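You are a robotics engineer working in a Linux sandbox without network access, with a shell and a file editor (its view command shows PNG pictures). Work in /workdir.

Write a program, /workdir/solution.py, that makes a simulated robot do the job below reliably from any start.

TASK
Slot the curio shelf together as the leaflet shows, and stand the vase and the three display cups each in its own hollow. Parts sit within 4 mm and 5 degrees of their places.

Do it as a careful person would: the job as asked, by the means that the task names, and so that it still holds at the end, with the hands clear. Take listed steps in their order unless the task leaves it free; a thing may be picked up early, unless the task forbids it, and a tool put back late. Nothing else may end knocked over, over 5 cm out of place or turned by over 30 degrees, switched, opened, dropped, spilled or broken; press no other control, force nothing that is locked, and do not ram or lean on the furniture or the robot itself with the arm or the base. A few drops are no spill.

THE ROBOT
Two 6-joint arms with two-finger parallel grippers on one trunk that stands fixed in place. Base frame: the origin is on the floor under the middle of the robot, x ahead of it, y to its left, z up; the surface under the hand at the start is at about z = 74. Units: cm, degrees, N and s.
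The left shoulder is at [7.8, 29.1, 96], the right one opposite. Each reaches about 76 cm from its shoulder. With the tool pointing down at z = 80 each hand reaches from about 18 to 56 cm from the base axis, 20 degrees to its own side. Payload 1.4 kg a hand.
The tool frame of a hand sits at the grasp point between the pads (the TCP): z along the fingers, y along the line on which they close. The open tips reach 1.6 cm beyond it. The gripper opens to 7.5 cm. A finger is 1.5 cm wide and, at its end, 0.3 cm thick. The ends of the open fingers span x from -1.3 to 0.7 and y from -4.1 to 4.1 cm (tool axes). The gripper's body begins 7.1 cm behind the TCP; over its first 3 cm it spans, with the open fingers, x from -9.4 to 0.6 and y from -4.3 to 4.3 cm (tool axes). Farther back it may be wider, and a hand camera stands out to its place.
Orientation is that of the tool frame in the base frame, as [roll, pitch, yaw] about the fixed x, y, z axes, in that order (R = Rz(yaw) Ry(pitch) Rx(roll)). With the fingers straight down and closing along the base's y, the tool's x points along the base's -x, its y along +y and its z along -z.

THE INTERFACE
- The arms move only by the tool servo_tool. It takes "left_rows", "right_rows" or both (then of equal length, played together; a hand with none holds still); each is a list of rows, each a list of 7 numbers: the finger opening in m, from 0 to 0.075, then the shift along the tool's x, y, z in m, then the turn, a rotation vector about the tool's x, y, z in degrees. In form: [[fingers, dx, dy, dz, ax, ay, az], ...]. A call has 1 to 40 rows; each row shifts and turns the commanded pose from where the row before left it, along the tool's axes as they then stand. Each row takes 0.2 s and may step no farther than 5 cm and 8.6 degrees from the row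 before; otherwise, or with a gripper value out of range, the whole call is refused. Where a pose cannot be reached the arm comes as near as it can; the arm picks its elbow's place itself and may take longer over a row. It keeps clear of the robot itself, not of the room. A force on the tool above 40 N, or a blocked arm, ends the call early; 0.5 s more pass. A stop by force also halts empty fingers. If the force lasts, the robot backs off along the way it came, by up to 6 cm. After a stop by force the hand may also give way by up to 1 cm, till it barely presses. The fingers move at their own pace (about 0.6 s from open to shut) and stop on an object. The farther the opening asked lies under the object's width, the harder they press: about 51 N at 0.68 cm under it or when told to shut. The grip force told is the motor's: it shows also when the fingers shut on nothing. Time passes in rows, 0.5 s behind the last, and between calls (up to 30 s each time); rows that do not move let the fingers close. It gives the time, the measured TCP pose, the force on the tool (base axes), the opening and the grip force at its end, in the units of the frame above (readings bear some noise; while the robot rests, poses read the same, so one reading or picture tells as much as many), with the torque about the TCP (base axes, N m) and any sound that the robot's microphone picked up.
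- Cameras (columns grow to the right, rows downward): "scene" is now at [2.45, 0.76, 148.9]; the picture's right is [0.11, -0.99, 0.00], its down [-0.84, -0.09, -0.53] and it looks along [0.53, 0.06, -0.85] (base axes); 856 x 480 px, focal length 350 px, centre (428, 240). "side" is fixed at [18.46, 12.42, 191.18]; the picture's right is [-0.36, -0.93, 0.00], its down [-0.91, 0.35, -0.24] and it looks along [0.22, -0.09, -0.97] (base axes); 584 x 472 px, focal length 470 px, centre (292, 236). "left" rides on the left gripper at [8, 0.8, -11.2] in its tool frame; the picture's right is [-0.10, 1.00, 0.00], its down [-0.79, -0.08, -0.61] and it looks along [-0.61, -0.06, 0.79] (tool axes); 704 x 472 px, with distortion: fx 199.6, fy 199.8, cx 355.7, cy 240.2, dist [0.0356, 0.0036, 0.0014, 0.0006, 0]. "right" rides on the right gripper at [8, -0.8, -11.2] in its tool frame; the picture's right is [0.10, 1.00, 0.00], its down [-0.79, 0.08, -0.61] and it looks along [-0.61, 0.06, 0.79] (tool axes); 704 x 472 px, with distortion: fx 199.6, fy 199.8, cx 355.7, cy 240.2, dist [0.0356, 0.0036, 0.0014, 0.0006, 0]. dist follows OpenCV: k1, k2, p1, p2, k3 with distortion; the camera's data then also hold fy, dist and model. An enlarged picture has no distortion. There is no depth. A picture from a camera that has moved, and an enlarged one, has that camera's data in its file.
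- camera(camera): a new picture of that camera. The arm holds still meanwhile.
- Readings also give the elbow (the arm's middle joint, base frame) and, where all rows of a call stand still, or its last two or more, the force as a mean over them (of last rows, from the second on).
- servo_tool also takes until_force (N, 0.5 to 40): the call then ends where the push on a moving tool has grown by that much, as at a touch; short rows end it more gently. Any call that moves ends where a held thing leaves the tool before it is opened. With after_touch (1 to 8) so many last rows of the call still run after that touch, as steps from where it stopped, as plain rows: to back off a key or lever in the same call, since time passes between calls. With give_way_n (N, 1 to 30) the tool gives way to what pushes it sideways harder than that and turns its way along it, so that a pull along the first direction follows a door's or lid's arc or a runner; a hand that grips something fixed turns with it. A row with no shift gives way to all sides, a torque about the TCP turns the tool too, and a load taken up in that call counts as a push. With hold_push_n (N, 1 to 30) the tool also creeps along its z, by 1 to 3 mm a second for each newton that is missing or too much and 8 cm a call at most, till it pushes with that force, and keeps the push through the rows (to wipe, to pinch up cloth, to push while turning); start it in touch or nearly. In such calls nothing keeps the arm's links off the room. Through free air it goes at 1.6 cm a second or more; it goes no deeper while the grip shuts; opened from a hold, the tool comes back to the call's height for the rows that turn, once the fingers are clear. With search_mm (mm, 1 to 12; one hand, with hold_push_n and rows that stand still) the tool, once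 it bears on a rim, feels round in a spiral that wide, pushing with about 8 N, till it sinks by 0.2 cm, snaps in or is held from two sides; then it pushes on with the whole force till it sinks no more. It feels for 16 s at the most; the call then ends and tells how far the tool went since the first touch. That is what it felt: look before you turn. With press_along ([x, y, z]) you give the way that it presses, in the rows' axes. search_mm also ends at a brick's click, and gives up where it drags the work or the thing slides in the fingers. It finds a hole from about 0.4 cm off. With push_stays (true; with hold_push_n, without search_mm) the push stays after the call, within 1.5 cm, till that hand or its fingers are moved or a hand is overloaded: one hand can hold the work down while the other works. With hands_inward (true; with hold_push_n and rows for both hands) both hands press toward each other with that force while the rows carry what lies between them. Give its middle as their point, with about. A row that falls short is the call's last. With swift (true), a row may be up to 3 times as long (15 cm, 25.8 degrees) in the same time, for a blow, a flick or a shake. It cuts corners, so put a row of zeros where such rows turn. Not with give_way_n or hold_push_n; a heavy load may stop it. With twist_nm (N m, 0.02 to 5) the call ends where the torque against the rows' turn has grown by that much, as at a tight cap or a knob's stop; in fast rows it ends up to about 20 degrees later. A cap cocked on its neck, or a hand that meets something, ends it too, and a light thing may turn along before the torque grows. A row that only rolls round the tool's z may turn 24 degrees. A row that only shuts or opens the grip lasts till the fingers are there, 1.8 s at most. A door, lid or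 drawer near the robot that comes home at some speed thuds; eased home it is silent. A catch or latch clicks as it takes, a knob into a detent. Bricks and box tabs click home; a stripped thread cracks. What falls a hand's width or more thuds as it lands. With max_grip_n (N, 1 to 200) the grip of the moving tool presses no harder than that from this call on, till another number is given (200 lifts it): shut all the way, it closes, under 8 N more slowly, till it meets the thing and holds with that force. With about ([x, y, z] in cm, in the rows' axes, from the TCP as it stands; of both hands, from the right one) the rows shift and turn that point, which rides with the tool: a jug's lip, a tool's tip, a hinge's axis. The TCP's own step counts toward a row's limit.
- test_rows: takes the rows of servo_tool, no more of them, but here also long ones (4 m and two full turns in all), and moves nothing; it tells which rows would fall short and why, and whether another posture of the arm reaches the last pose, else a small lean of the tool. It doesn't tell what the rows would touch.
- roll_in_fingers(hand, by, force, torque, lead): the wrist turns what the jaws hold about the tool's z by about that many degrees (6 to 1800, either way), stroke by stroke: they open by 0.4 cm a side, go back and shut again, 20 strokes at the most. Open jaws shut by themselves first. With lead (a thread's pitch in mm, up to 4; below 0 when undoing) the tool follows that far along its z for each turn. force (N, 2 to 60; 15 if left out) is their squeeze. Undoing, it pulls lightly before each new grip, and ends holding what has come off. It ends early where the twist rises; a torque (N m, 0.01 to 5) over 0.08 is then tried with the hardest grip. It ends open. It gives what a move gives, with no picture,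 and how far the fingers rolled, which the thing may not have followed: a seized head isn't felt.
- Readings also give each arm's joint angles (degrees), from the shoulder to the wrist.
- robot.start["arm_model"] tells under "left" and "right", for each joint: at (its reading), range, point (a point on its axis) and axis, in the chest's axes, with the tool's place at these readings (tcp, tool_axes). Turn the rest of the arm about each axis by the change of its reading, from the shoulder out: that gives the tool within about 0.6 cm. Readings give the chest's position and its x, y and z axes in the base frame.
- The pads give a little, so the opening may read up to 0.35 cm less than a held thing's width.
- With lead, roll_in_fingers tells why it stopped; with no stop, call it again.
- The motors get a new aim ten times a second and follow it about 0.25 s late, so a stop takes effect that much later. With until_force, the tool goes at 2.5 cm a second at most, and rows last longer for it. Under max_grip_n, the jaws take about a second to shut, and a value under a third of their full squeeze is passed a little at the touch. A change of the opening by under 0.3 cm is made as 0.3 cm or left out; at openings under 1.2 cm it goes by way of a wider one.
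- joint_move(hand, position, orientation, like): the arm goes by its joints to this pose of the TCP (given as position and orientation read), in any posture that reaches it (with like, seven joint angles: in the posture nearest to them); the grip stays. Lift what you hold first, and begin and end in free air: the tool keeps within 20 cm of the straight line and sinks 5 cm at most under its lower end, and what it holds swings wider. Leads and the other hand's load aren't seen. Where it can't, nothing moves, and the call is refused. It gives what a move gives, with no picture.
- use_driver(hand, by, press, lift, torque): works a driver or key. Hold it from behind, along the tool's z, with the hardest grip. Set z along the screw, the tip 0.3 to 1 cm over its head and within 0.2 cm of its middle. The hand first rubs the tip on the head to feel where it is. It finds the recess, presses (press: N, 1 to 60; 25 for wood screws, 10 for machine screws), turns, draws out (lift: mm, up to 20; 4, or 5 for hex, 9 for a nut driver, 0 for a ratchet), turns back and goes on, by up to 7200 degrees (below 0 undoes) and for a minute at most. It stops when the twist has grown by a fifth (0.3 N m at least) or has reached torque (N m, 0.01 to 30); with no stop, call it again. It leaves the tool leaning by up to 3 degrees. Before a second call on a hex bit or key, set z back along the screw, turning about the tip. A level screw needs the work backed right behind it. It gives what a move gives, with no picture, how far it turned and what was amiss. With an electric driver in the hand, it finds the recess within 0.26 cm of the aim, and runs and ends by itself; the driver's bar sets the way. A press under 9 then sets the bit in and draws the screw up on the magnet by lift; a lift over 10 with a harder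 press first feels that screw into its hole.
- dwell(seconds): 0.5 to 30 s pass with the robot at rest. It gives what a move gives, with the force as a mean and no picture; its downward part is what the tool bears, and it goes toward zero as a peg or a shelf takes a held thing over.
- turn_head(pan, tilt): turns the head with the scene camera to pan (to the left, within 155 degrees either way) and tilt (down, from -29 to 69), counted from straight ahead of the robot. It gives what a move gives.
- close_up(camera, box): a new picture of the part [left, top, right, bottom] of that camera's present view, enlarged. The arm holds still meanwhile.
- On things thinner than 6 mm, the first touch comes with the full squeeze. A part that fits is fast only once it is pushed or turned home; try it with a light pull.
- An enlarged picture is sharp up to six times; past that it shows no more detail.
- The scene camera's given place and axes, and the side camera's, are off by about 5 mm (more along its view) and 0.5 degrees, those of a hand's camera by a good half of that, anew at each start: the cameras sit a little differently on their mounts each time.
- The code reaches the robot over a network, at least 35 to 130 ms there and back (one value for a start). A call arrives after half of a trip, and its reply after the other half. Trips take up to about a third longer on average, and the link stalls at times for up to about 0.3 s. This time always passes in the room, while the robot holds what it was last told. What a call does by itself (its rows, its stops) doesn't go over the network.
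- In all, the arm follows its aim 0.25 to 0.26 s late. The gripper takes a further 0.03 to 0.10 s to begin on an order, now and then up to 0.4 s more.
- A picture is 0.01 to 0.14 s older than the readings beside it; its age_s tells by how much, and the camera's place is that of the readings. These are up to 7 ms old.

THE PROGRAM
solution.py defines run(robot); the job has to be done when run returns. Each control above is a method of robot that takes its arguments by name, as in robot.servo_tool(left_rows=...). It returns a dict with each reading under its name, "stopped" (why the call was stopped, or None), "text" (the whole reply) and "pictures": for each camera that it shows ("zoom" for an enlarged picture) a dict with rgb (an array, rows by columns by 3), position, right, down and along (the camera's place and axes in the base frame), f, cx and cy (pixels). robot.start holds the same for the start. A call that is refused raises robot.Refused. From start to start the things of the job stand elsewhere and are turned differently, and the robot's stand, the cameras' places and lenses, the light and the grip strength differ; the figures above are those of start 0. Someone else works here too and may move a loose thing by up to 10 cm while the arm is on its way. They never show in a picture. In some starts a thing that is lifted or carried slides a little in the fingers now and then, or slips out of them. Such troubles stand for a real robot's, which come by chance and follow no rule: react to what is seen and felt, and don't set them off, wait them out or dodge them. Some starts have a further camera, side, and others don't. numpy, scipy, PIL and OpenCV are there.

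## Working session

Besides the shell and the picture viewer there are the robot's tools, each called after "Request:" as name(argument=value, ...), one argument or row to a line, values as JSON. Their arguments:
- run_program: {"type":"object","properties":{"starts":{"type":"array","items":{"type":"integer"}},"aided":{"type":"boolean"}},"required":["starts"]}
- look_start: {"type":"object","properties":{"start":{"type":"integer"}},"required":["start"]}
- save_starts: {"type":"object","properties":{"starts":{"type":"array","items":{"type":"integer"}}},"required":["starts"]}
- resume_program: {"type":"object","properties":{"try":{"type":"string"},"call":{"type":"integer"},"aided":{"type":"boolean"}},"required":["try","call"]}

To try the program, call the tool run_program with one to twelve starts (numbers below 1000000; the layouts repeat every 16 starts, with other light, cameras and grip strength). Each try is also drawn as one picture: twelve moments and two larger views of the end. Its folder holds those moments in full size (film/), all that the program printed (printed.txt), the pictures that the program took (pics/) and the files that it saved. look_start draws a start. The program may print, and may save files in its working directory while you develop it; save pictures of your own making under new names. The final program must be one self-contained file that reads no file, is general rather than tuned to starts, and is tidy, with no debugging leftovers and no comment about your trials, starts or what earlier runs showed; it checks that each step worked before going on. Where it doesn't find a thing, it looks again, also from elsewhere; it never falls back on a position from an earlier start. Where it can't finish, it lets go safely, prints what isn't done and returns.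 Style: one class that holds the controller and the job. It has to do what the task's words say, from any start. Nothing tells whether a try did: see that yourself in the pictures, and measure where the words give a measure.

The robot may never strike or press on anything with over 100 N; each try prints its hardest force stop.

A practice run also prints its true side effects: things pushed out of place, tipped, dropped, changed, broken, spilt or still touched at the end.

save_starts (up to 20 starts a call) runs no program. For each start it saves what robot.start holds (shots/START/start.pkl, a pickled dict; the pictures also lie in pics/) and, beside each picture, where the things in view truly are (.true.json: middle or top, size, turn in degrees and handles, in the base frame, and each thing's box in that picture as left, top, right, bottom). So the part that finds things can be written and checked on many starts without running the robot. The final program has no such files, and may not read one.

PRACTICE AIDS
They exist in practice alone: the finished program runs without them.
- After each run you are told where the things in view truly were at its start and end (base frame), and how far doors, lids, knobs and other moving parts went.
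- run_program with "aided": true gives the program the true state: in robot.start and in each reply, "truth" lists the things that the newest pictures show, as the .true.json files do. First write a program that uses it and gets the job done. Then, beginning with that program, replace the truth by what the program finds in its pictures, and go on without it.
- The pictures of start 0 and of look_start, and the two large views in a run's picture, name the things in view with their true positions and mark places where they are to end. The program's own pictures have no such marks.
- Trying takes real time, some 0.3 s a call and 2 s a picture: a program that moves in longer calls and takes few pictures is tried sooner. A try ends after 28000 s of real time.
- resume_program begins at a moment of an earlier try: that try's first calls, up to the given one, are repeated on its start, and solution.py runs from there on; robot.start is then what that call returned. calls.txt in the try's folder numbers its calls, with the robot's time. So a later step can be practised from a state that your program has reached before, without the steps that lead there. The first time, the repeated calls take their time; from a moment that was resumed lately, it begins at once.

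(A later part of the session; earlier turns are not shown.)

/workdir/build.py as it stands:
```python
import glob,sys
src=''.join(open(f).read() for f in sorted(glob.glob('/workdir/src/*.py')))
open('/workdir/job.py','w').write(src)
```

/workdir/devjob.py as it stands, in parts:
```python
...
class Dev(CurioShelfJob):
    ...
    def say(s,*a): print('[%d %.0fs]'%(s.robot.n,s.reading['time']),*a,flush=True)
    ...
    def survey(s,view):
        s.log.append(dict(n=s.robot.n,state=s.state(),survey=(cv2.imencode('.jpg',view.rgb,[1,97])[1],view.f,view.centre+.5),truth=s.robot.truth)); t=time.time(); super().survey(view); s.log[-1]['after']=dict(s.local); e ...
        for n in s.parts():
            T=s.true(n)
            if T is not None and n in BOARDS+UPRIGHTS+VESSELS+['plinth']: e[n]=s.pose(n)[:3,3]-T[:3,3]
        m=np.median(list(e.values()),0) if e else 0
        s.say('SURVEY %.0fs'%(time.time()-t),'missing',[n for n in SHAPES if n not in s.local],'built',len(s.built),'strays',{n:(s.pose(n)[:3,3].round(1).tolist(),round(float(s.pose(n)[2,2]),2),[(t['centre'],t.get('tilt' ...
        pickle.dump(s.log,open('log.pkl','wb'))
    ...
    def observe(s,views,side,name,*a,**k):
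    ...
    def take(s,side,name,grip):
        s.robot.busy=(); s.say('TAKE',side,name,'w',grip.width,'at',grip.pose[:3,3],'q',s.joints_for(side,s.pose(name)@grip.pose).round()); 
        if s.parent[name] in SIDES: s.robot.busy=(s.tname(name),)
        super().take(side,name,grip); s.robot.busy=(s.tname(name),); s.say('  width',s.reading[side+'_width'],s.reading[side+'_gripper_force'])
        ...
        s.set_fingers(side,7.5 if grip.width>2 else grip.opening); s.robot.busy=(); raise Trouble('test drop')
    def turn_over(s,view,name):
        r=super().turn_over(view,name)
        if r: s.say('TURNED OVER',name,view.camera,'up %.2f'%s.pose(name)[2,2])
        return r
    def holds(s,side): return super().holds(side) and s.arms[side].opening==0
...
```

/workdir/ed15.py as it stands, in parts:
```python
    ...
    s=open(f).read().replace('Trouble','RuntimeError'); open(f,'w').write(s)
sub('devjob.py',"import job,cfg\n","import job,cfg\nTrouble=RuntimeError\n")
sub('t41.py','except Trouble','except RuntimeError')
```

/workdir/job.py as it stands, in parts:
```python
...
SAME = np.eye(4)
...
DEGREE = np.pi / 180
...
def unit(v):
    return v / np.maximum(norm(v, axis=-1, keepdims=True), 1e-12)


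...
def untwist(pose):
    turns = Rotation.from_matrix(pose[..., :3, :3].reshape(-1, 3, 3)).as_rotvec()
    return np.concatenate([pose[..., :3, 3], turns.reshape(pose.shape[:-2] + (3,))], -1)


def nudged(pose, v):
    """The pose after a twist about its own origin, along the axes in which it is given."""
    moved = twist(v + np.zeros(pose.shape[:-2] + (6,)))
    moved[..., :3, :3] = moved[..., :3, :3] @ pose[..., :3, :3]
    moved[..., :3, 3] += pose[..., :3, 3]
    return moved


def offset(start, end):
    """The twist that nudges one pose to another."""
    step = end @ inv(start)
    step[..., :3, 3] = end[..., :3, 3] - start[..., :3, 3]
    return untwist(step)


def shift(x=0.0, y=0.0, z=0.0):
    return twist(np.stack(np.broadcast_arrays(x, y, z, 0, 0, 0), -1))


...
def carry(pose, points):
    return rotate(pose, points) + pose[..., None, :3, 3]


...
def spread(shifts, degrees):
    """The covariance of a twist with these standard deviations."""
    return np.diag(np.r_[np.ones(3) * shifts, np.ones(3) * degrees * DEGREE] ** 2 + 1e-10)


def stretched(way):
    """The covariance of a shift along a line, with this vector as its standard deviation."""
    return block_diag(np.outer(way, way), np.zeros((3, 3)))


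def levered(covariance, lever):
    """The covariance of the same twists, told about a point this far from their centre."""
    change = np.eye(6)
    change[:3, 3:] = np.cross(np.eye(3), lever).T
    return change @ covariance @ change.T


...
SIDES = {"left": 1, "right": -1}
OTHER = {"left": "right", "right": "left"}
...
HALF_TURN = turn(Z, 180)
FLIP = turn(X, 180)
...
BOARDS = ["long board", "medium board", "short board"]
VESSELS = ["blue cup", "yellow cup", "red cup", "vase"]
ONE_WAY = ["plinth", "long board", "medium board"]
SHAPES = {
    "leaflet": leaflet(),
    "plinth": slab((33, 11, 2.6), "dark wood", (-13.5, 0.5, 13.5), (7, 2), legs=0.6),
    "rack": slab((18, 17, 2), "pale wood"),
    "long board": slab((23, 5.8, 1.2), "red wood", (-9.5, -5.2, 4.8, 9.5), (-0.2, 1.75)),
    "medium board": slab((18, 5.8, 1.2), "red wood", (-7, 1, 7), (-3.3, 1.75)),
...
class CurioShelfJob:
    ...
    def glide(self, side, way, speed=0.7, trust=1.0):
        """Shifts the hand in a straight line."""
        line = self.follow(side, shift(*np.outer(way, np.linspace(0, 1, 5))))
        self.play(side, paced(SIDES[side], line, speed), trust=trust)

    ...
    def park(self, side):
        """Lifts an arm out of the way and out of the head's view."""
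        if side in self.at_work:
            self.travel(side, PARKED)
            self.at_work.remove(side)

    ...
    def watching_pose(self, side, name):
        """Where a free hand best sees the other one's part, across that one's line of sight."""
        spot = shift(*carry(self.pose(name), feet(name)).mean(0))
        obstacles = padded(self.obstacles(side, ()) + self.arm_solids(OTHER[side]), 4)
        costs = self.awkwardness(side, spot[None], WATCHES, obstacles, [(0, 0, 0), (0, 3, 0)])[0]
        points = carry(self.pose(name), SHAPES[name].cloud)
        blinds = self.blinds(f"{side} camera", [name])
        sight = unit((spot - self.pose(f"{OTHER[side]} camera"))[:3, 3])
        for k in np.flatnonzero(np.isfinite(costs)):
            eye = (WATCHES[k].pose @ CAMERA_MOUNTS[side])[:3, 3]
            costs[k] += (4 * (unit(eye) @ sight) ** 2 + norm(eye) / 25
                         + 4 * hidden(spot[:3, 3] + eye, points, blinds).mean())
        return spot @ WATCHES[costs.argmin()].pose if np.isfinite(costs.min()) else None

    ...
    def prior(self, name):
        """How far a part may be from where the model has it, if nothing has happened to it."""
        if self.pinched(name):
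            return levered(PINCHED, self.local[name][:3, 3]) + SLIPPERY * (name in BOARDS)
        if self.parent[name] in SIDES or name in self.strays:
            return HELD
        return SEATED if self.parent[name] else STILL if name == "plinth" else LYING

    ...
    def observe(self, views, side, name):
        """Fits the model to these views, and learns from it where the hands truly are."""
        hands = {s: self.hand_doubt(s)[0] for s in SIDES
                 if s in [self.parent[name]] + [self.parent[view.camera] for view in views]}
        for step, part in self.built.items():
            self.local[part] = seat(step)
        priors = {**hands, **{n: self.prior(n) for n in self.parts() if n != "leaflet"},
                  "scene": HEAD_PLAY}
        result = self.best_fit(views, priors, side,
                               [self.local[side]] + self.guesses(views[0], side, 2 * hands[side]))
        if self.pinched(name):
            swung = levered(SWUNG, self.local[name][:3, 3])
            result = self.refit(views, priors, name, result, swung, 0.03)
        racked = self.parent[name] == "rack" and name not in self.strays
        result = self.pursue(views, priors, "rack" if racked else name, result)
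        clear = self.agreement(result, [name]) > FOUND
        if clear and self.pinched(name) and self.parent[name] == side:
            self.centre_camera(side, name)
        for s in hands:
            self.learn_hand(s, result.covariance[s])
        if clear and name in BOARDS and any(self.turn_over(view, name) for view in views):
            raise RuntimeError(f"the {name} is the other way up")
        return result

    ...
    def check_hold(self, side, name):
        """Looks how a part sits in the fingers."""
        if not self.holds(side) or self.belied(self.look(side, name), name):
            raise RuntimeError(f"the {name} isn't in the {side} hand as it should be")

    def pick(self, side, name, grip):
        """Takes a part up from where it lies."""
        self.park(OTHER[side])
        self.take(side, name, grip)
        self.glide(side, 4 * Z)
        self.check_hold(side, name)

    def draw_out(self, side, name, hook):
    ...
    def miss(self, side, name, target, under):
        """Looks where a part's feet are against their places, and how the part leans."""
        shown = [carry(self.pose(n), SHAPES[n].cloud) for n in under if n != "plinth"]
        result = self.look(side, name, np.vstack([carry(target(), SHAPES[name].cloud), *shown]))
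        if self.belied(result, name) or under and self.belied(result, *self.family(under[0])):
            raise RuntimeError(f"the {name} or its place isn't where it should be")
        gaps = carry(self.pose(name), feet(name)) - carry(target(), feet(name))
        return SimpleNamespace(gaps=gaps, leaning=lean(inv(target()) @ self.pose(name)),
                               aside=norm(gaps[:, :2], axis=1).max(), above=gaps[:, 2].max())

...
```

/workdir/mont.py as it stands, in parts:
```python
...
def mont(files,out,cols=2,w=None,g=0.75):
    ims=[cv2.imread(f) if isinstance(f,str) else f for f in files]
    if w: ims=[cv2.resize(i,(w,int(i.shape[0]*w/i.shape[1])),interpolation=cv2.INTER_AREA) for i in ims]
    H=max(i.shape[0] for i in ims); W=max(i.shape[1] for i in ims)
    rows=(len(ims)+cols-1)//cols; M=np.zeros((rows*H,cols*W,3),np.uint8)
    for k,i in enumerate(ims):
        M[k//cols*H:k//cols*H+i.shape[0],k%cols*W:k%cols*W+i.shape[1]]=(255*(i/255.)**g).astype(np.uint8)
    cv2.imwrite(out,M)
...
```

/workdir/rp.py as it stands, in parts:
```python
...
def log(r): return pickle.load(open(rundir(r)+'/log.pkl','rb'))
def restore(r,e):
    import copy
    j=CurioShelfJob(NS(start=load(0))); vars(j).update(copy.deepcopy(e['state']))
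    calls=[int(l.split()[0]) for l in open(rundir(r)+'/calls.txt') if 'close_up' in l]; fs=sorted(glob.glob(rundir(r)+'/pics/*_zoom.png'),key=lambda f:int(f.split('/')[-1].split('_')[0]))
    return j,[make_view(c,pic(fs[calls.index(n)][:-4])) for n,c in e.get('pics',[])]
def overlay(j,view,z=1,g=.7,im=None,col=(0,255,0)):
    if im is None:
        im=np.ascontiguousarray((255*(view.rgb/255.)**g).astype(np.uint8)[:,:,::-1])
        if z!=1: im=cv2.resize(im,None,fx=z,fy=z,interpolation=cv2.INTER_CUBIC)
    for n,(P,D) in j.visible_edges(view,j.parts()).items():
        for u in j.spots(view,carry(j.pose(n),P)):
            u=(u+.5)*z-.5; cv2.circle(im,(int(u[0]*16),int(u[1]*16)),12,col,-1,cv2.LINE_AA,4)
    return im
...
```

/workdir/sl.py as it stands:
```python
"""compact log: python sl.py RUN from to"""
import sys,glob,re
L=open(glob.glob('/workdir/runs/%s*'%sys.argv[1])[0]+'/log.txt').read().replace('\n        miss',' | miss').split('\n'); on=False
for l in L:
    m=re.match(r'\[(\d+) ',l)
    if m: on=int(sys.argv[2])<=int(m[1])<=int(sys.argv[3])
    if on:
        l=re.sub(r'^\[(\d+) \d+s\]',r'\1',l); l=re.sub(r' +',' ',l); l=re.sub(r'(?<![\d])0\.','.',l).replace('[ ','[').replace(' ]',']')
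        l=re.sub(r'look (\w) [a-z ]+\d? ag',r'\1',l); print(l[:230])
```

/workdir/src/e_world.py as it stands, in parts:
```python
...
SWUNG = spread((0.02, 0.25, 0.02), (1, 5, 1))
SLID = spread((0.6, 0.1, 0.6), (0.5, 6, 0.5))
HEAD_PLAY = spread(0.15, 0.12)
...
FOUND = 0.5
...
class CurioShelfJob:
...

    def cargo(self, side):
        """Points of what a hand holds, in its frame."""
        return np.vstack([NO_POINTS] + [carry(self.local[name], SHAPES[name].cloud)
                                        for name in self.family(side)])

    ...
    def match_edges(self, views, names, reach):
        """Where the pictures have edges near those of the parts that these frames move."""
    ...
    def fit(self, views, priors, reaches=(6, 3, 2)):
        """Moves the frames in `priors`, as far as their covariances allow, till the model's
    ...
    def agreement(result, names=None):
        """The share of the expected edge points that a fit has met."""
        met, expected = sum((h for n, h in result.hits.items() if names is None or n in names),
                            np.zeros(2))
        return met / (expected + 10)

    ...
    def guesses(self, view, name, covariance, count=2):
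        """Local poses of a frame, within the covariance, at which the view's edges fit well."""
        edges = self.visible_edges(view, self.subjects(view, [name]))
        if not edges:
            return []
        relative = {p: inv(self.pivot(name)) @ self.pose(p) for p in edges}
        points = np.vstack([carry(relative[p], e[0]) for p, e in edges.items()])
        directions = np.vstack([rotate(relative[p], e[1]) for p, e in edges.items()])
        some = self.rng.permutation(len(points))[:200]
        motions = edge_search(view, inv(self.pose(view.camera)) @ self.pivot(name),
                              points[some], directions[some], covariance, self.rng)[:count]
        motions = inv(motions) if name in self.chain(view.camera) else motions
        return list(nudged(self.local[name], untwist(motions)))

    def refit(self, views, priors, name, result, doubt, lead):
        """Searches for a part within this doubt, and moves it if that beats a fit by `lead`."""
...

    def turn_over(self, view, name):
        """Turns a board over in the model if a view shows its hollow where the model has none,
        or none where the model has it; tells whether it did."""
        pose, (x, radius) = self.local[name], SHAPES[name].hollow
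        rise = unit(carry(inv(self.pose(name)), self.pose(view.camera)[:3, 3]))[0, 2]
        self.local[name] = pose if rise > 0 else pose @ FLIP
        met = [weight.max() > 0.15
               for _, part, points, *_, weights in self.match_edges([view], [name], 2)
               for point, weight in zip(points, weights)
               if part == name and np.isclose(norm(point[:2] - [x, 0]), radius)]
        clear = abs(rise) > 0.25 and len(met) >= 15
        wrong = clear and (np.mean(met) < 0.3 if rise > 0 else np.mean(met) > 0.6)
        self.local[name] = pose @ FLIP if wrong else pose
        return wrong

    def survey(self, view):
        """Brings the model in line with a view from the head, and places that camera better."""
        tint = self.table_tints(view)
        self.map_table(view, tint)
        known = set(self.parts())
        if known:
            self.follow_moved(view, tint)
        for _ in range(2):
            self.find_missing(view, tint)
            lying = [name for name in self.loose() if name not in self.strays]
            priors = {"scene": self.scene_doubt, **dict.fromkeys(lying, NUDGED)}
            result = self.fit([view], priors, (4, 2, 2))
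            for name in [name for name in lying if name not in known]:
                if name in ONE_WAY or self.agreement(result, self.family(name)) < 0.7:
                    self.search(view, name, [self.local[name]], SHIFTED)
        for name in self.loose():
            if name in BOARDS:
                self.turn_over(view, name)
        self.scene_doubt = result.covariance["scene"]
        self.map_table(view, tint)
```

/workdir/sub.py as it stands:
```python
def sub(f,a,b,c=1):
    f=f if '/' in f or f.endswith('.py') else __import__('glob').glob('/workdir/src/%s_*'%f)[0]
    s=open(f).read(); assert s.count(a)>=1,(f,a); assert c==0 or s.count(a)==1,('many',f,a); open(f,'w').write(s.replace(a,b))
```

```bash
cd /workdir; python - <<'E'
import re,numpy as np
rows=[]
for l in open('v/a48.txt').read().split('\n')+open('v/b48.txt').read().split('\n'):
    for c,r,n,m in re.findall(r"'(\w) r(-?[\d.]+) n(\d+) m(-?[\d.]+)'",l):
        if int(n)>=15 and abs(float(r))>.25: rows.append((l[:32],c,float(r),int(n),float(m)))
up=[r for r in rows if r[2]>0]; dn=[r for r in rows if r[2]<0]
print(len(up),np.percentile([r[4] for r in up],[0,1,5,50])); print(sorted(up,key=lambda r:r[4])[:14])
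print(len(dn),np.percentile([r[4] for r in dn],[50,90,99,100])); print(sorted(dn,key=lambda r:-r[4])[:8])
E
python sl.py 035_start131 345 425
```

```text
614 [0.26   0.4613 0.61   0.93  ]
[('031_start112 303 long None a 0.4', 'l', 0.73, 34, 0.26), ('035_start136 510 long right a 0.', 's', 0.76, 31, 0.32), ('035_start136 495 long right a 0.', 's', 0.72, 26, 0.38), ('035_start136 515 long plinth a 0', 's', 0.74, 45, 0.38), ('035_start136 501 long right a 0.', 's', 0.74, 28, 0.39), ('035_start136 505 long right a 0.', 's', 0.75, 30, 0.43), ('035_start136 505 long right a 0.', 'l', 0.35, 28, 0.46), ('035_start136 487 long left a 0.7', 's', 0.6, 36, 0.47), ('035_start136 515 long plinth a 0', 'l', 0.38, 34, 0.53), ('035_start131 617 shor None a 0.8', 'l', 0.38, 36, 0.53), ('035_start136 510 long right a 0.', 'l', 0.39, 28, 0.54), ('035_start131 619 shor None a 0.8', 'l', 0.39, 35, 0.54), ('035_start131 644 shor right a 0.', 'r', 0.3, 37, 0.54), ('031_start114 477 shor None a 0.8', 'l', 0.4, 35, 0.54)]
20 [0.085  0.27   0.4086 0.42  ]
[('035_start131 411 long left a 0.8', 's', -0.32, 19, 0.42), ('035_start131 415 long None a 0.8', 's', -0.32, 22, 0.36), ('035_start131 402 long left a 0.8', 's', -0.32, 19, 0.26), ('035_start131 405 long left a 0.8', 's', -0.32, 19, 0.26), ('035_start131 408 long left a 0.8', 's', -0.32, 19, 0.26), ('035_start130 370 long None a 0.9', 'r', -0.45, 46, 0.26), ('035_start130 366 long None a 0.9', 'r', -0.52, 43, 0.14), ('035_start130 376 long right a 0.', 'r', -0.46, 46, 0.13)]
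346 l .83/.77 hand [.03 .15 -.06] .6° part [-.04 .03 .07] .2°
346 HANDOVER long board [37.85 -2.24 95.69] cost 7.8
349 l .84/.80 hand [-.08 -.07 .29] .4° part [.01 .02 -.01] .4°
349 TAKE right long board w 1.2 at [-2.14 -1.9 .] q [62. -2. 134. -2. 117. -108.]
353 r .74/.73 hand [.14 .25 .38] 1.2° part [-.02 . -.03] .8° err [-.04 -.06 .01] yaw .5
356 r .78/.74 hand [-.02 . .01] .0° part [-.01 . .04] .2° err [-.02 .02 .01] yaw .5
359 r .72/.75 hand [.05 -.05 -.02] .3° part [.04 .01 -.01] .1° err [-.02 -.03 -.05] yaw .3
360 width 1.18 59.6
364 r .63/.69 hand [. .03 -.02] .1° part [.01 -.01 .] .2°
364 PLACE right long board on None
367 r .84/.84 hand [.65 -.29 .07] .7° part [. .03 .18] 2.3° err [-.02 -.02 .02] yaw -.2 | miss .67 above [1.97 2.69] lean .8 at [.52 -.39]
370 r .70/.84 hand [-. -.02 -.06] .1° part [-.03 -. -.01] .4° err [-.03 -.01 .04] yaw .1 | miss .30 above [.55 .33] lean .4 at [-.27 -.09]
373 r .77/.87 hand [.01 -.03 -.] .1° part [.01 -.04 -.02] 1.0° err [-.08 .04 .09] yaw .2 | miss .14 above [.51 .44] lean .9 at [-.13 -.03]
376 r .79/.88 hand [-.01 .04 .06] .1° part [-.01 . -.] .1° err [-.02 -.04 .08] yaw .1 | miss .16 above [.14 .01] lean .7 at [-.1 -.09]
380 TURNED OVER long board scene up .00
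Setback: the long board is the other way up.
387 TURNED OVER long board scene up .00
387 SURVEY 1s missing [] built 7 strays {} off {}
387 TAKE left long board w 1.2 at [-.36 -1.9 .] q [46. 49. 80. 49. 88. 3.]
389 l .83/.68 hand [-.11 -. .11] .8° part [.05 -. -.] .2°
391 l .73/.72 hand [.05 .03 .] .0° part [.03 .05 -.] .1°
393 l .74/.74 hand [-.03 .04 .06] .1° part [. . -.] .1°
394 width 1.16 59.2
396 l .73/.73 hand [. -.08 -.21] .4° part [-.04 -.09 .12] 2.7°
396 PLACE left long board on None
399 l .81/.83 hand [-.12 -.07 .22] .7° part [.06 .08 -.02] 2.2° err [-.13 .09 -.06] yaw .2 | miss .30 above [3.05 3.18] lean 2.8 at [-.19 .02]
402 l .85/.84 hand [. .02 -.01] .1° part [-.01 -. .02] .1° err [-.07 .06 -.09] yaw -.1 | miss .21 above [.41 .6] lean .3 at [-.11 .16]
405 l .87/.85 hand [-.04 .03 .02] .1° part [-.02 . .01] .2° err [-.07 .04 -.07] yaw -.4 | miss .26 above [.48 .58] lean .5 at [-.23 .05]
408 l .87/.84 hand [-.01 -.01 .] .0° part [. . .02] .1° err [-.05 .04 -.1] yaw .2 | miss .16 above [.6 .61] lean .1 at [-.14 -.07]
411 l .85/.83 hand [-.01 .03 .02] .1° part [.02 .01 .01] .2° err [-.05 .09 -.1] yaw .2 | miss .09 above [-.11 -.1] lean .1 at [.02 -.08]
415 l .85/.80 hand [.01 -.04 -.08] .1° part [-.01 -.08 -.] .1° err [-.04 .06 -.] yaw .2 | miss .09 above [. -.] lean .1 at [-.01 -.08]
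415 placed real 1059s robot 823s
420 SURVEY 1s missing [] built 7 strays {} off {}
420 TAKE left long board w 1.2 at [2.14 -1.9 .] q [33. 36. 104. 38. 87. 5.]
422 l .85/.71 hand [-.18 -.06 .11] .5° part [-.02 .04 -.] .0°
424 l .74/.71 hand [.01 . .06] .1° part [-.01 .02 -.] .2°
```

```bash
cd /workdir; python sl.py 035_start136 596 634 | cut -c1-200; python rp.py 035_start136 606 608 612 621 2>&1 | tail -3
```

```text
597 SURVEY 5s missing [] built 8 strays {'vase': ([58.3, 2.8, 79.3], -.21, [([58.8, 3.0, 79.0], 89)])} off {}
597 TAKE right vase w 2.6 at [-.37 -.64 4.35] q [15. 80. 46. 10. 45. 76.]
599 r .69/.62 hand [.19 -.11 -.09] .8° part [.2 -.27 .02] 6.7°
601 r .76/.64 hand [.03 .01 -.03] .5° part [.1 .03 -.14] 6.4°
603 r .71/.62 hand [.23 -. -.05] .6° part [-.03 -.02 .02] .2°
605 r .64/.64 hand [.03 -.06 .05] .6° part [-.03 -.03 .04] .4°
606 width 2.58 16.3
608 r .43/.58 hand [-.1 -.01 -.17] .7° part [-.79 -.04 1.8] 7.6°
608 PLACE right vase on None
612 r .25/.69 hand [-.05 .14 .05] .4° part [-.65 -.79 .64] 22.7° err [-.11 .15 .13]
Setback: the vase or its place isn't where it should be.
618 SURVEY 1s missing [] built 8 strays {} off {}
618 PLACE right vase on None
621 r .28/.71 hand [.06 -.09 -.17] .3° part [.02 .01 .05] .6° err [.12 .05 -.3]
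Setback: the vase or its place isn't where it should be.
627 SURVEY 1s missing [] built 8 strays {} off {}
627 PLACE right vase on None
630 r .33/.61 hand [-.27 .5 .18] .5° part [-.08 -.03 -.] .2° err [-.18 .06 .03]
Setback: the vase or its place isn't where it should be.
```

View /workdir/v/a.png

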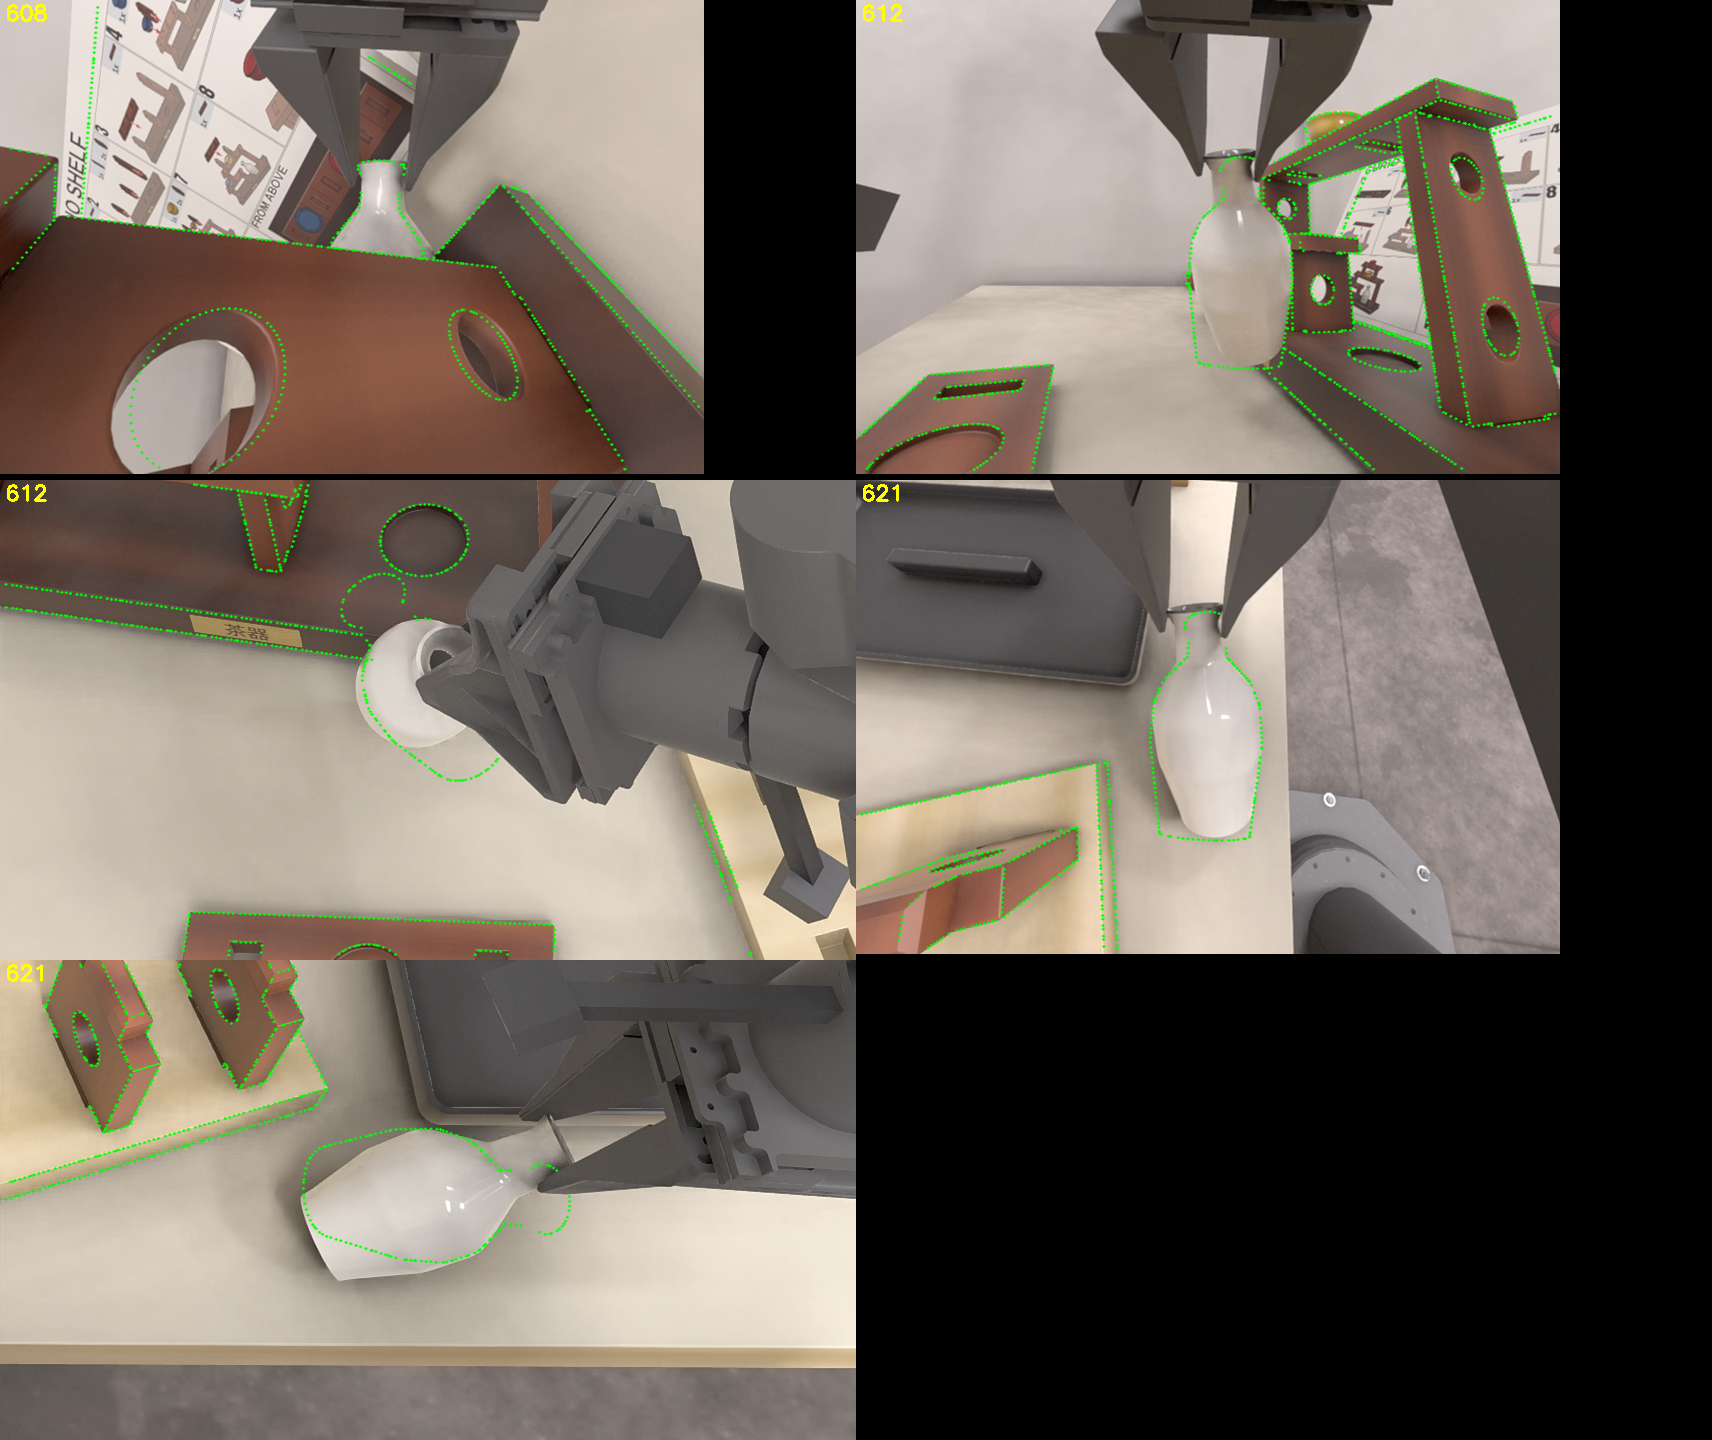

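```bash
cd /workdir; grep -H "strays {'vase'" runs/0[23]*/log.txt | cut -c1-170 | head -20; cat src/a_geometry.py | sed -n 30,110p
```

```text
runs/035_start136/log.txt:[597 1319s] SURVEY 5s missing [] built 8 strays {'vase': ([58.3, 2.8, 79.3], -0.21, [([58.8, 3.0, 79.0], 89)])} off {}
TABLE = 74.0


def unit(v):
    return v / np.maximum(norm(v, axis=-1, keepdims=True), 1e-12)


def dot(a, b):
    return (a * b).sum(-1)


def twist(v):
    """The pose that a twist leads to."""
    v = np.array(v, float)
    pose = np.tile(SAME, v.shape[:-1] + (1, 1))
    turns = Rotation.from_rotvec(v[..., 3:].reshape(-1, 3)).as_matrix()
    pose[..., :3, :3] = turns.reshape(v.shape[:-1] + (3, 3))
    pose[..., :3, 3] = v[..., :3]
    return pose


def untwist(pose):
    turns = Rotation.from_matrix(pose[..., :3, :3].reshape(-1, 3, 3)).as_rotvec()
    return np.concatenate([pose[..., :3, 3], turns.reshape(pose.shape[:-2] + (3,))], -1)


def nudged(pose, v):
    """The pose after a twist about its own origin, along the axes in which it is given."""
    moved = twist(v + np.zeros(pose.shape[:-2] + (6,)))
    moved[..., :3, :3] = moved[..., :3, :3] @ pose[..., :3, :3]
    moved[..., :3, 3] += pose[..., :3, 3]
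    return moved


def offset(start, end):
    """The twist that nudges one pose to another."""
    step = end @ inv(start)
    step[..., :3, 3] = end[..., :3, 3] - start[..., :3, 3]
    return untwist(step)


def shift(x=0.0, y=0.0, z=0.0):
    return twist(np.stack(np.broadcast_arrays(x, y, z, 0, 0, 0), -1))


def turn(axis, degrees):
    return twist(np.multiply.outer(np.radians(degrees), np.r_[0, 0, 0, axis]))


def frame(axes, origin):
    """The pose with these columns, made exactly orthogonal."""
    u, _, v = np.linalg.svd(axes)
    return np.vstack([np.c_[u @ v, origin], SAME[3]])


def rotate(pose, vectors):
    return vectors @ np.swapaxes(pose[..., :3, :3], -1, -2)


def carry(pose, points):
    return rotate(pose, points) + pose[..., None, :3, 3]


def heading(pose):
    return np.degrees(np.arctan2(pose[..., 1, 0], pose[..., 0, 0]))


def lean(pose):
    return np.degrees(np.arccos(np.clip(pose[..., 2, 2], -1, 1)))


def spread(shifts, degrees):
    """The covariance of a twist with these standard deviations."""
    return np.diag(np.r_[np.ones(3) * shifts, np.ones(3) * degrees * DEGREE] ** 2 + 1e-10)


def stretched(way):
    """The covariance of a shift along a line, with this vector as its standard deviation."""
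    return block_diag(np.outer(way, way), np.zeros((3, 3)))
```

```bash
cd /workdir; sed -n 110,125p src/a_geometry.py; grep -n "def evolve" -A60 src/c_vision.py; cat sub.py; grep -n "levered" src/*.py
```

```text
def levered(covariance, lever):
    """The covariance of the same twists, told about a point this far from their centre."""
    change = np.eye(6)
    change[:3, 3:] = np.cross(np.eye(3), lever).T
    return change @ covariance @ change.T


# ---------------------------------------------------------------------------- the arms

SIDES = {"left": 1, "right": -1}
OTHER = {"left": "right", "right": "left"}
# Joint by joint, from the shoulder out; the third of the seven readings is always zero.
LOWEST = np.array([-148, -88, 2, -88, 2, -118.0])
HIGHEST = np.array([173, 118, 175, 88, 178, 118.0])
COMMAND_RANGE = LOWEST + [1, 1, 15, 1, 1, 1], HIGHEST - 1
109:def evolve(trials, score, rng):
110-    """Improves the best of these trials by ever smaller random steps; the best comes first."""
111-    trials = trials[np.argsort(-score(trials, 0))[:24]]
112-    for age in range(7):
113-        steps = rng.normal(size=(len(trials), 800 // len(trials), 6))
114-        brood = trials[:, None] + 0.4 * 0.68 ** age * steps
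115-        brood[:, 0] = trials
116-        scores = score(brood, age)
117-        best = np.argsort(-scores.max(1))[:max(4, int(0.7 * len(trials)))]
118-        trials = brood[best, scores.argmax(1)[best]]
119-    return trials
120-
121-
122-def edge_search(view, pose, points, directions, covariance, rng):
123-    """A random search for the motions (pose @ motion) that lay the edges best on the picture."""
124-    maps, scale = edge_maps(view), np.linalg.cholesky(covariance)
125-    spots, normals = image_normals(view, pose, points, directions)
126-    bins = np.round(np.arctan2(normals[:, 1], normals[:, 0]) / np.pi * DIRECTIONS).astype(int)
127-
128-    def moved(trials):
129-        return pixels(view, carry(pose @ twist(trials @ scale.T), points))
130-
131-    def score(trials, age):
132-        u, v = np.moveaxis(np.clip(moved(trials) + 0.5, 0, view.size - 1).astype(int), -1, 0)
133-        tolerance = max(1.5, first_tolerance * 0.75 ** age)
134-        agreement = 1 / (1 + (maps[bins % DIRECTIONS, v, u] / tolerance) ** 2)
135-        return np.average(agreement, -1, norm(directions, axis=1)) - 0.004 * dot(trials, trials)
136-
137-    trials = np.vstack([np.zeros(6), rng.normal(size=(2000, 6))])
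138-    first_tolerance = max(2.0, np.median(norm(moved(trials[:50]) - spots, axis=-1)) / 4)
139-    trials = evolve(trials, score, rng)
140-    places = moved(trials)
141-    distinct = [k for k in range(len(trials))
142-                if all(norm(places[k] - places[j], axis=1).mean() > 2 for j in range(k))]
143-    return twist(trials[distinct] @ scale.T)
144-
145-
def sub(f,a,b,c=1):
    f=f if '/' in f or f.endswith('.py') else __import__('glob').glob('/workdir/src/%s_*'%f)[0]
    s=open(f).read(); assert s.count(a)>=1,(f,a); assert c==0 or s.count(a)==1,('many',f,a); open(f,'w').write(s.replace(a,b))
src/a_geometry.py:111:def levered(covariance, lever):
src/e_world.py:443:            starts += self.guesses(view, name, levered(TIPPED, (pose[2, 3] - TABLE - 1) * Z))
src/h_job.py:40:            return levered(PINCHED, self.local[name][:3, 3]) + SLIPPERY * (name in BOARDS)
src/h_job.py:69:            swung = levered(SWUNG, self.local[name][:3, 3])
```

```bash
cd /workdir; cp -r src src_v10; cat > ed19.py <<'E'
from sub import sub
sub('e','''        """Local poses of a frame, within the covariance, at which the view's edges fit well."""
''','''        """Local poses of a frame, within the covariance, at which the view's edges fit well.
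        A held part is turned about the grip, all else about its own origin."""
''')
sub('e','''        relative = {p: inv(self.pivot(name)) @ self.pose(p) for p in edges}
''','''        centre = SAME if self.parent[name] in SIDES else shift(*self.local[name][:3, 3])
        pivot = self.pose(self.parent[name]) @ centre
        relative = {p: inv(pivot) @ self.pose(p) for p in edges}
''')
sub('e','''inv(self.pose(view.camera)) @ self.pivot(name),
''','''inv(self.pose(view.camera)) @ pivot,
''')
sub('e','''        return list(nudged(self.local[name], untwist(motions)))
''','''        return list(centre @ motions @ inv(centre) @ self.local[name])
''')
sub('h','''            swung = levered(SWUNG, self.local[name][:3, 3])
            result = self.refit(views, priors, name, result, swung, 0.03)
''','''            result = self.refit(views, priors, name, result, SWUNG, 0.03)
''')
sub('e','''SLID = spread''','''DANGLING = spread((0.15, 0.05, 0.15), (1, 30, 1))
SLID = spread''')
sub('h','''        if name in BOARDS:
            searches.append((wider + stretched(4''','''        if held and name in VESSELS:
            searches.insert(0, (DANGLING, 0.7))
        if name in BOARDS:
            searches.append((wider + stretched(4''')
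sub('h','''        """Takes a part up from where it lies."""
        self.park(OTHER[side])
        self.take(side, name, grip)
        self.glide(side, 4 * Z)
        self.check_hold(side, name)
''','''        """Takes a part up from where it lies, till it hangs free."""
        self.park(OTHER[side])
        self.take(side, name, grip)
        ground = self.points(name)[:, 2].min()
        for _ in range(3):
            self.glide(side, 4 * Z)
            self.check_hold(side, name)
            if self.points(name)[:, 2].min() > ground + 1.2:
                break
''')
sub('e','''    def cargo(self, side):''','''    def points(self, name):
        """Points that span a part where it is."""
        return carry(self.pose(name), SHAPES[name].cloud)

    def cargo(self, side):''')
sub('h','''        points = carry(self.pose(name), SHAPES[name].cloud)
        points = points if around is None else np.vstack([points, around])
''','''        points = self.points(name) if around is None else np.vstack([self.points(name), around])
''')
sub('h','''[carry(self.pose(n), SHAPES[n].cloud) for n in under if n != "plinth"]''','''[self.points(n) for n in under if n != "plinth"]''')
sub('g','''        points = carry(self.pose(name), SHAPES[name].cloud)
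        blinds = self.blinds(f"{side} camera", [name])
''','''        points, blinds = self.points(name), self.blinds(f"{side} camera", [name])
''')
# which way round
s=open('src/e_world.py').read()
a=s.index('    def turn_over(self'); b=s.index('    def survey(self')
s=s[:a]+'''    def turn_round(self, views, name):
        """Turns a board end for end in the model if the views agree clearly better with that."""
        pose, shares = self.local[name], []
        for start in (pose, pose @ HALF_TURN):
            self.local[name] = start
            shares.append(self.agreement(self.fit(views, {name: self.prior(name)})))
        if shares[1] < max(shares[0], FOUND) + 0.08:
            self.local[name] = pose

    def turn_over(self, view, name):
        """Turns a board over in the model if a view shows its hollow where the model has none,
        or none where the model has it."""
        pose, (x, radius) = self.local[name], SHAPES[name].hollow
        rise = unit(carry(inv(self.pose(name)), self.pose(view.camera)[:3, 3]))[0, 2]
        self.local[name] = pose if rise > 0 else pose @ FLIP
        met = [weight.max() > 0.15
               for _, part, points, *_, weights in self.match_edges([view], [name], 2)
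               for point, weight in zip(points, weights)
               if part == name and np.isclose(norm(point[:2] - [x, 0]), radius)]
        clear = abs(rise) > 0.35 and len(met) >= 15
        wrong = clear and (np.mean(met) < 0.3 if rise > 0 else np.mean(met) > 0.6)
        self.local[name] = pose @ FLIP if wrong else pose

    def reorient(self, views, name):
        """Puts right which way round and up the model has a board; tells whether that changed."""
        before = self.local[name]
        if name in ONE_WAY:
            self.turn_round(views, name)
        for view in views:
            self.turn_over(view, name)
        return not np.allclose(before, self.local[name])

'''+s[b:]
open('src/e_world.py','w').write(s)
sub('e','''                self.turn_over(view, name)
        self.scene_doubt''','''                self.reorient([view], name)
        self.scene_doubt''')
sub('h','''        if clear and name in BOARDS and any(self.turn_over(view, name) for view in views):
            raise RuntimeError(f"the {name} is the other way up")
''','''        if clear and name in BOARDS and self.reorient(views, name):
            raise RuntimeError(f"the {name} is the other way round")
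''')
sub('devjob.py','''    def turn_over(s,view,name):
        r=super().turn_over(view,name)
        if r: s.say('TURNED OVER',name,view.camera,'up %.2f'%s.pose(name)[2,2])
''','''    def reorient(s,views,name):
        b=s.local[name]; r=super().reorient(views,name)
        if r: s.say('TURNED OVER',name,[v.camera for v in views],np.diag(inv(b)@s.local[name])[:3].round(),'up %.2f'%s.pose(name)[2,2])
''')
E
python ed19.py; python build.py; python lint.py; cat > t49.py <<'E'
from rp import *
r='035_start136'; L={e['n']:e for e in log(r) if 'pics' in e}
j,views=restore(r,L[608]); l0=j.local['vase']; res=j.observe(views,*L[608]['args']); print(j.agreement(res,['vase']),offset(l0,j.local['vase'])*np.repeat([1,1/DEGREE],3)); l1=j.local['vase']; ims=[overlay(j,v) for v in views]
for n in (612,621):
  for l in (l0,l1):
    j,views=restore(r,L[n]); j.local['vase']=l; res=j.observe(views,*L[n]['args']); print(n,j.agreement(res,['vase']),offset(l0,j.local['vase'])*np.repeat([1,1/DEGREE],3),inv(j.local['vase'])[:3,3])
  ims+=[overlay(j,v) for v in views]
mont(ims,'/workdir/v/a.png',cols=2,g=1)
E
python t49.py
```

```text
used once: ['__init__']
no docstring: ['__init__', 'cost']
long: []
0.5689655172413793 [ -0.44  -0.28   0.73  -0.24 -17.45  -1.88]
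612 0.2669683257918552 [-1.41 -0.84  2.41 -0.74 12.4  -1.71] [-2.74 -3.05  3.04]
612 0.5414364640883977 [ -1.13  -0.83   2.08   4.43 -35.88  -7.56] [-0.05  0.03  5.04]
621 0.13522012578616352 [ 0.09  0.    0.1  -0.06  0.5   0.38] [-0.42 -0.68  4.88]
621 0.63003663003663 [ -1.32  -0.78   2.36   3.61 -38.77  -4.7 ] [-0.26  0.04  5.1 ]
```

View /workdir/v/a.png

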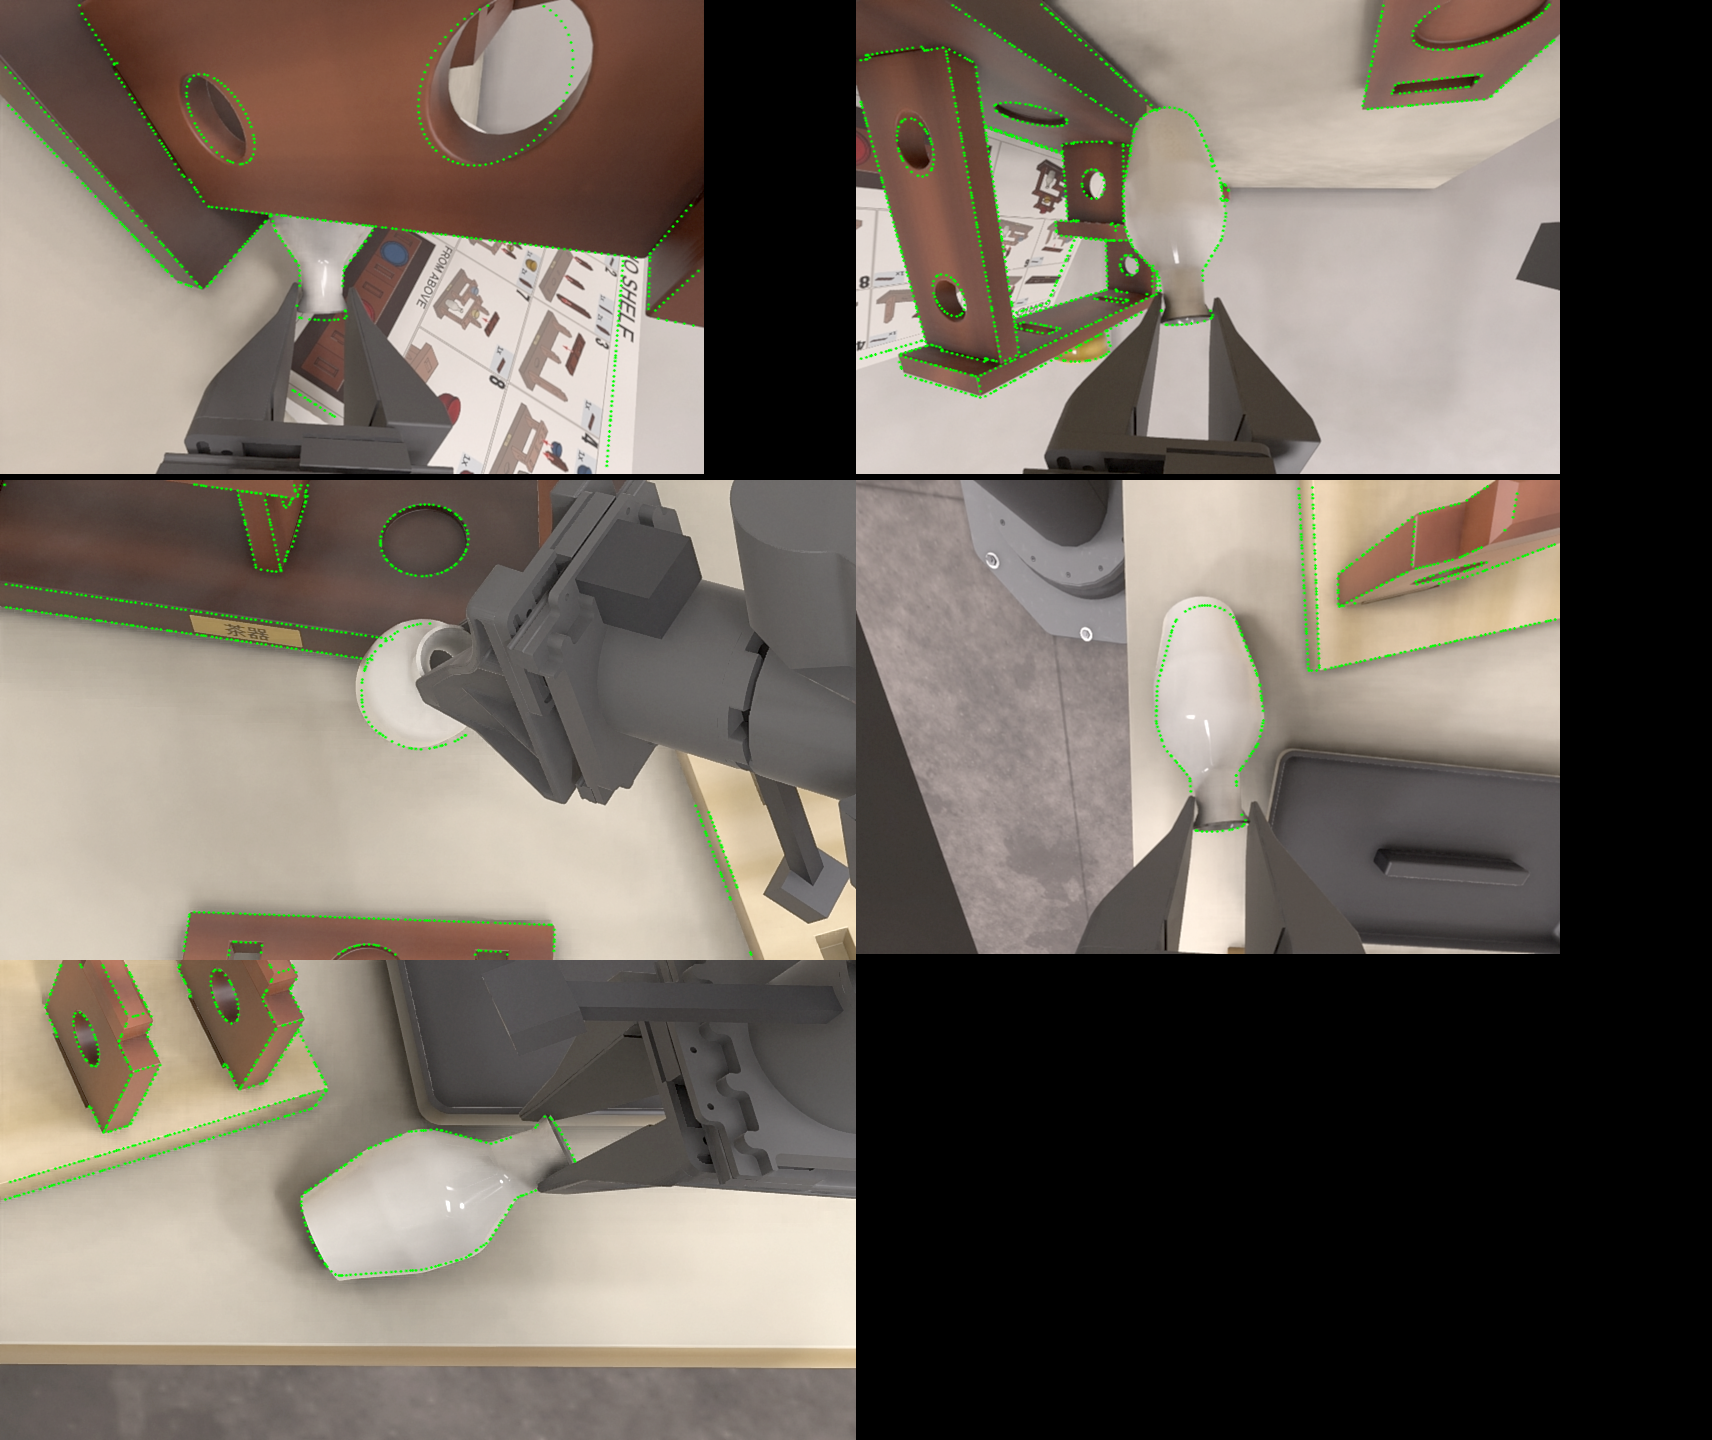

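```bash
cd /workdir; cat > t49.py <<'E'
from rp import *
import job
r='035_start136'; L={e['n']:e for e in log(r) if 'pics' in e}
l0=L[608]['state']['local']['vase']; print(sorted(n for n in L if 606<n<670))
for D in [((.15,.05,.15),(1,30,1)),((.2,.05,.2),(4,30,4)),((.3,.1,.3),(3,25,3))]:
  job.DANGLING=spread(*D); out=[]
  for n in (608,612,621,630,640):
    for seed in range(3):
      j,views=restore(r,L[n]); j.rng=np.random.default_rng(seed); j.local['vase']=l0; res=j.observe(views,*L[n]['args']); out.append('%.2f/%d'%(j.agreement(res,['vase']),offset(l0,j.local['vase'])[4]/DEGREE))
  print(D,out)
E
python t49.py
```

```text
[608, 612, 621, 630, 640, 649, 658, 667]
((0.15, 0.05, 0.15), (1, 30, 1)) ['0.48/-35', '0.43/-36', '0.44/-24', '0.30/11', '0.15/5', '0.26/-5', '0.22/-20', '0.11/0', '0.12/0', '0.16/36', '0.14/32', '0.16/37', '0.33/0', '0.30/0', '0.21/37']
((0.2, 0.05, 0.2), (4, 30, 4)) ['0.52/-5', '0.44/-36', '0.50/-41', '0.73/-31', '0.75/-33', '0.74/-32', '0.78/-32', '0.76/-31', '0.79/-31', '0.83/-32', '0.83/-33', '0.83/-32', '0.73/-32', '0.73/-33', '0.74/-32']
((0.3, 0.1, 0.3), (3, 25, 3)) ['0.58/-29', '0.47/-5', '0.47/-36', '0.72/-31', '0.63/-29', '0.73/-32', '0.75/-33', '0.79/-31', '0.75/-31', '0.84/-34', '0.83/-31', '0.83/-32', '0.73/-32', '0.75/-33', '0.75/-33']
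```

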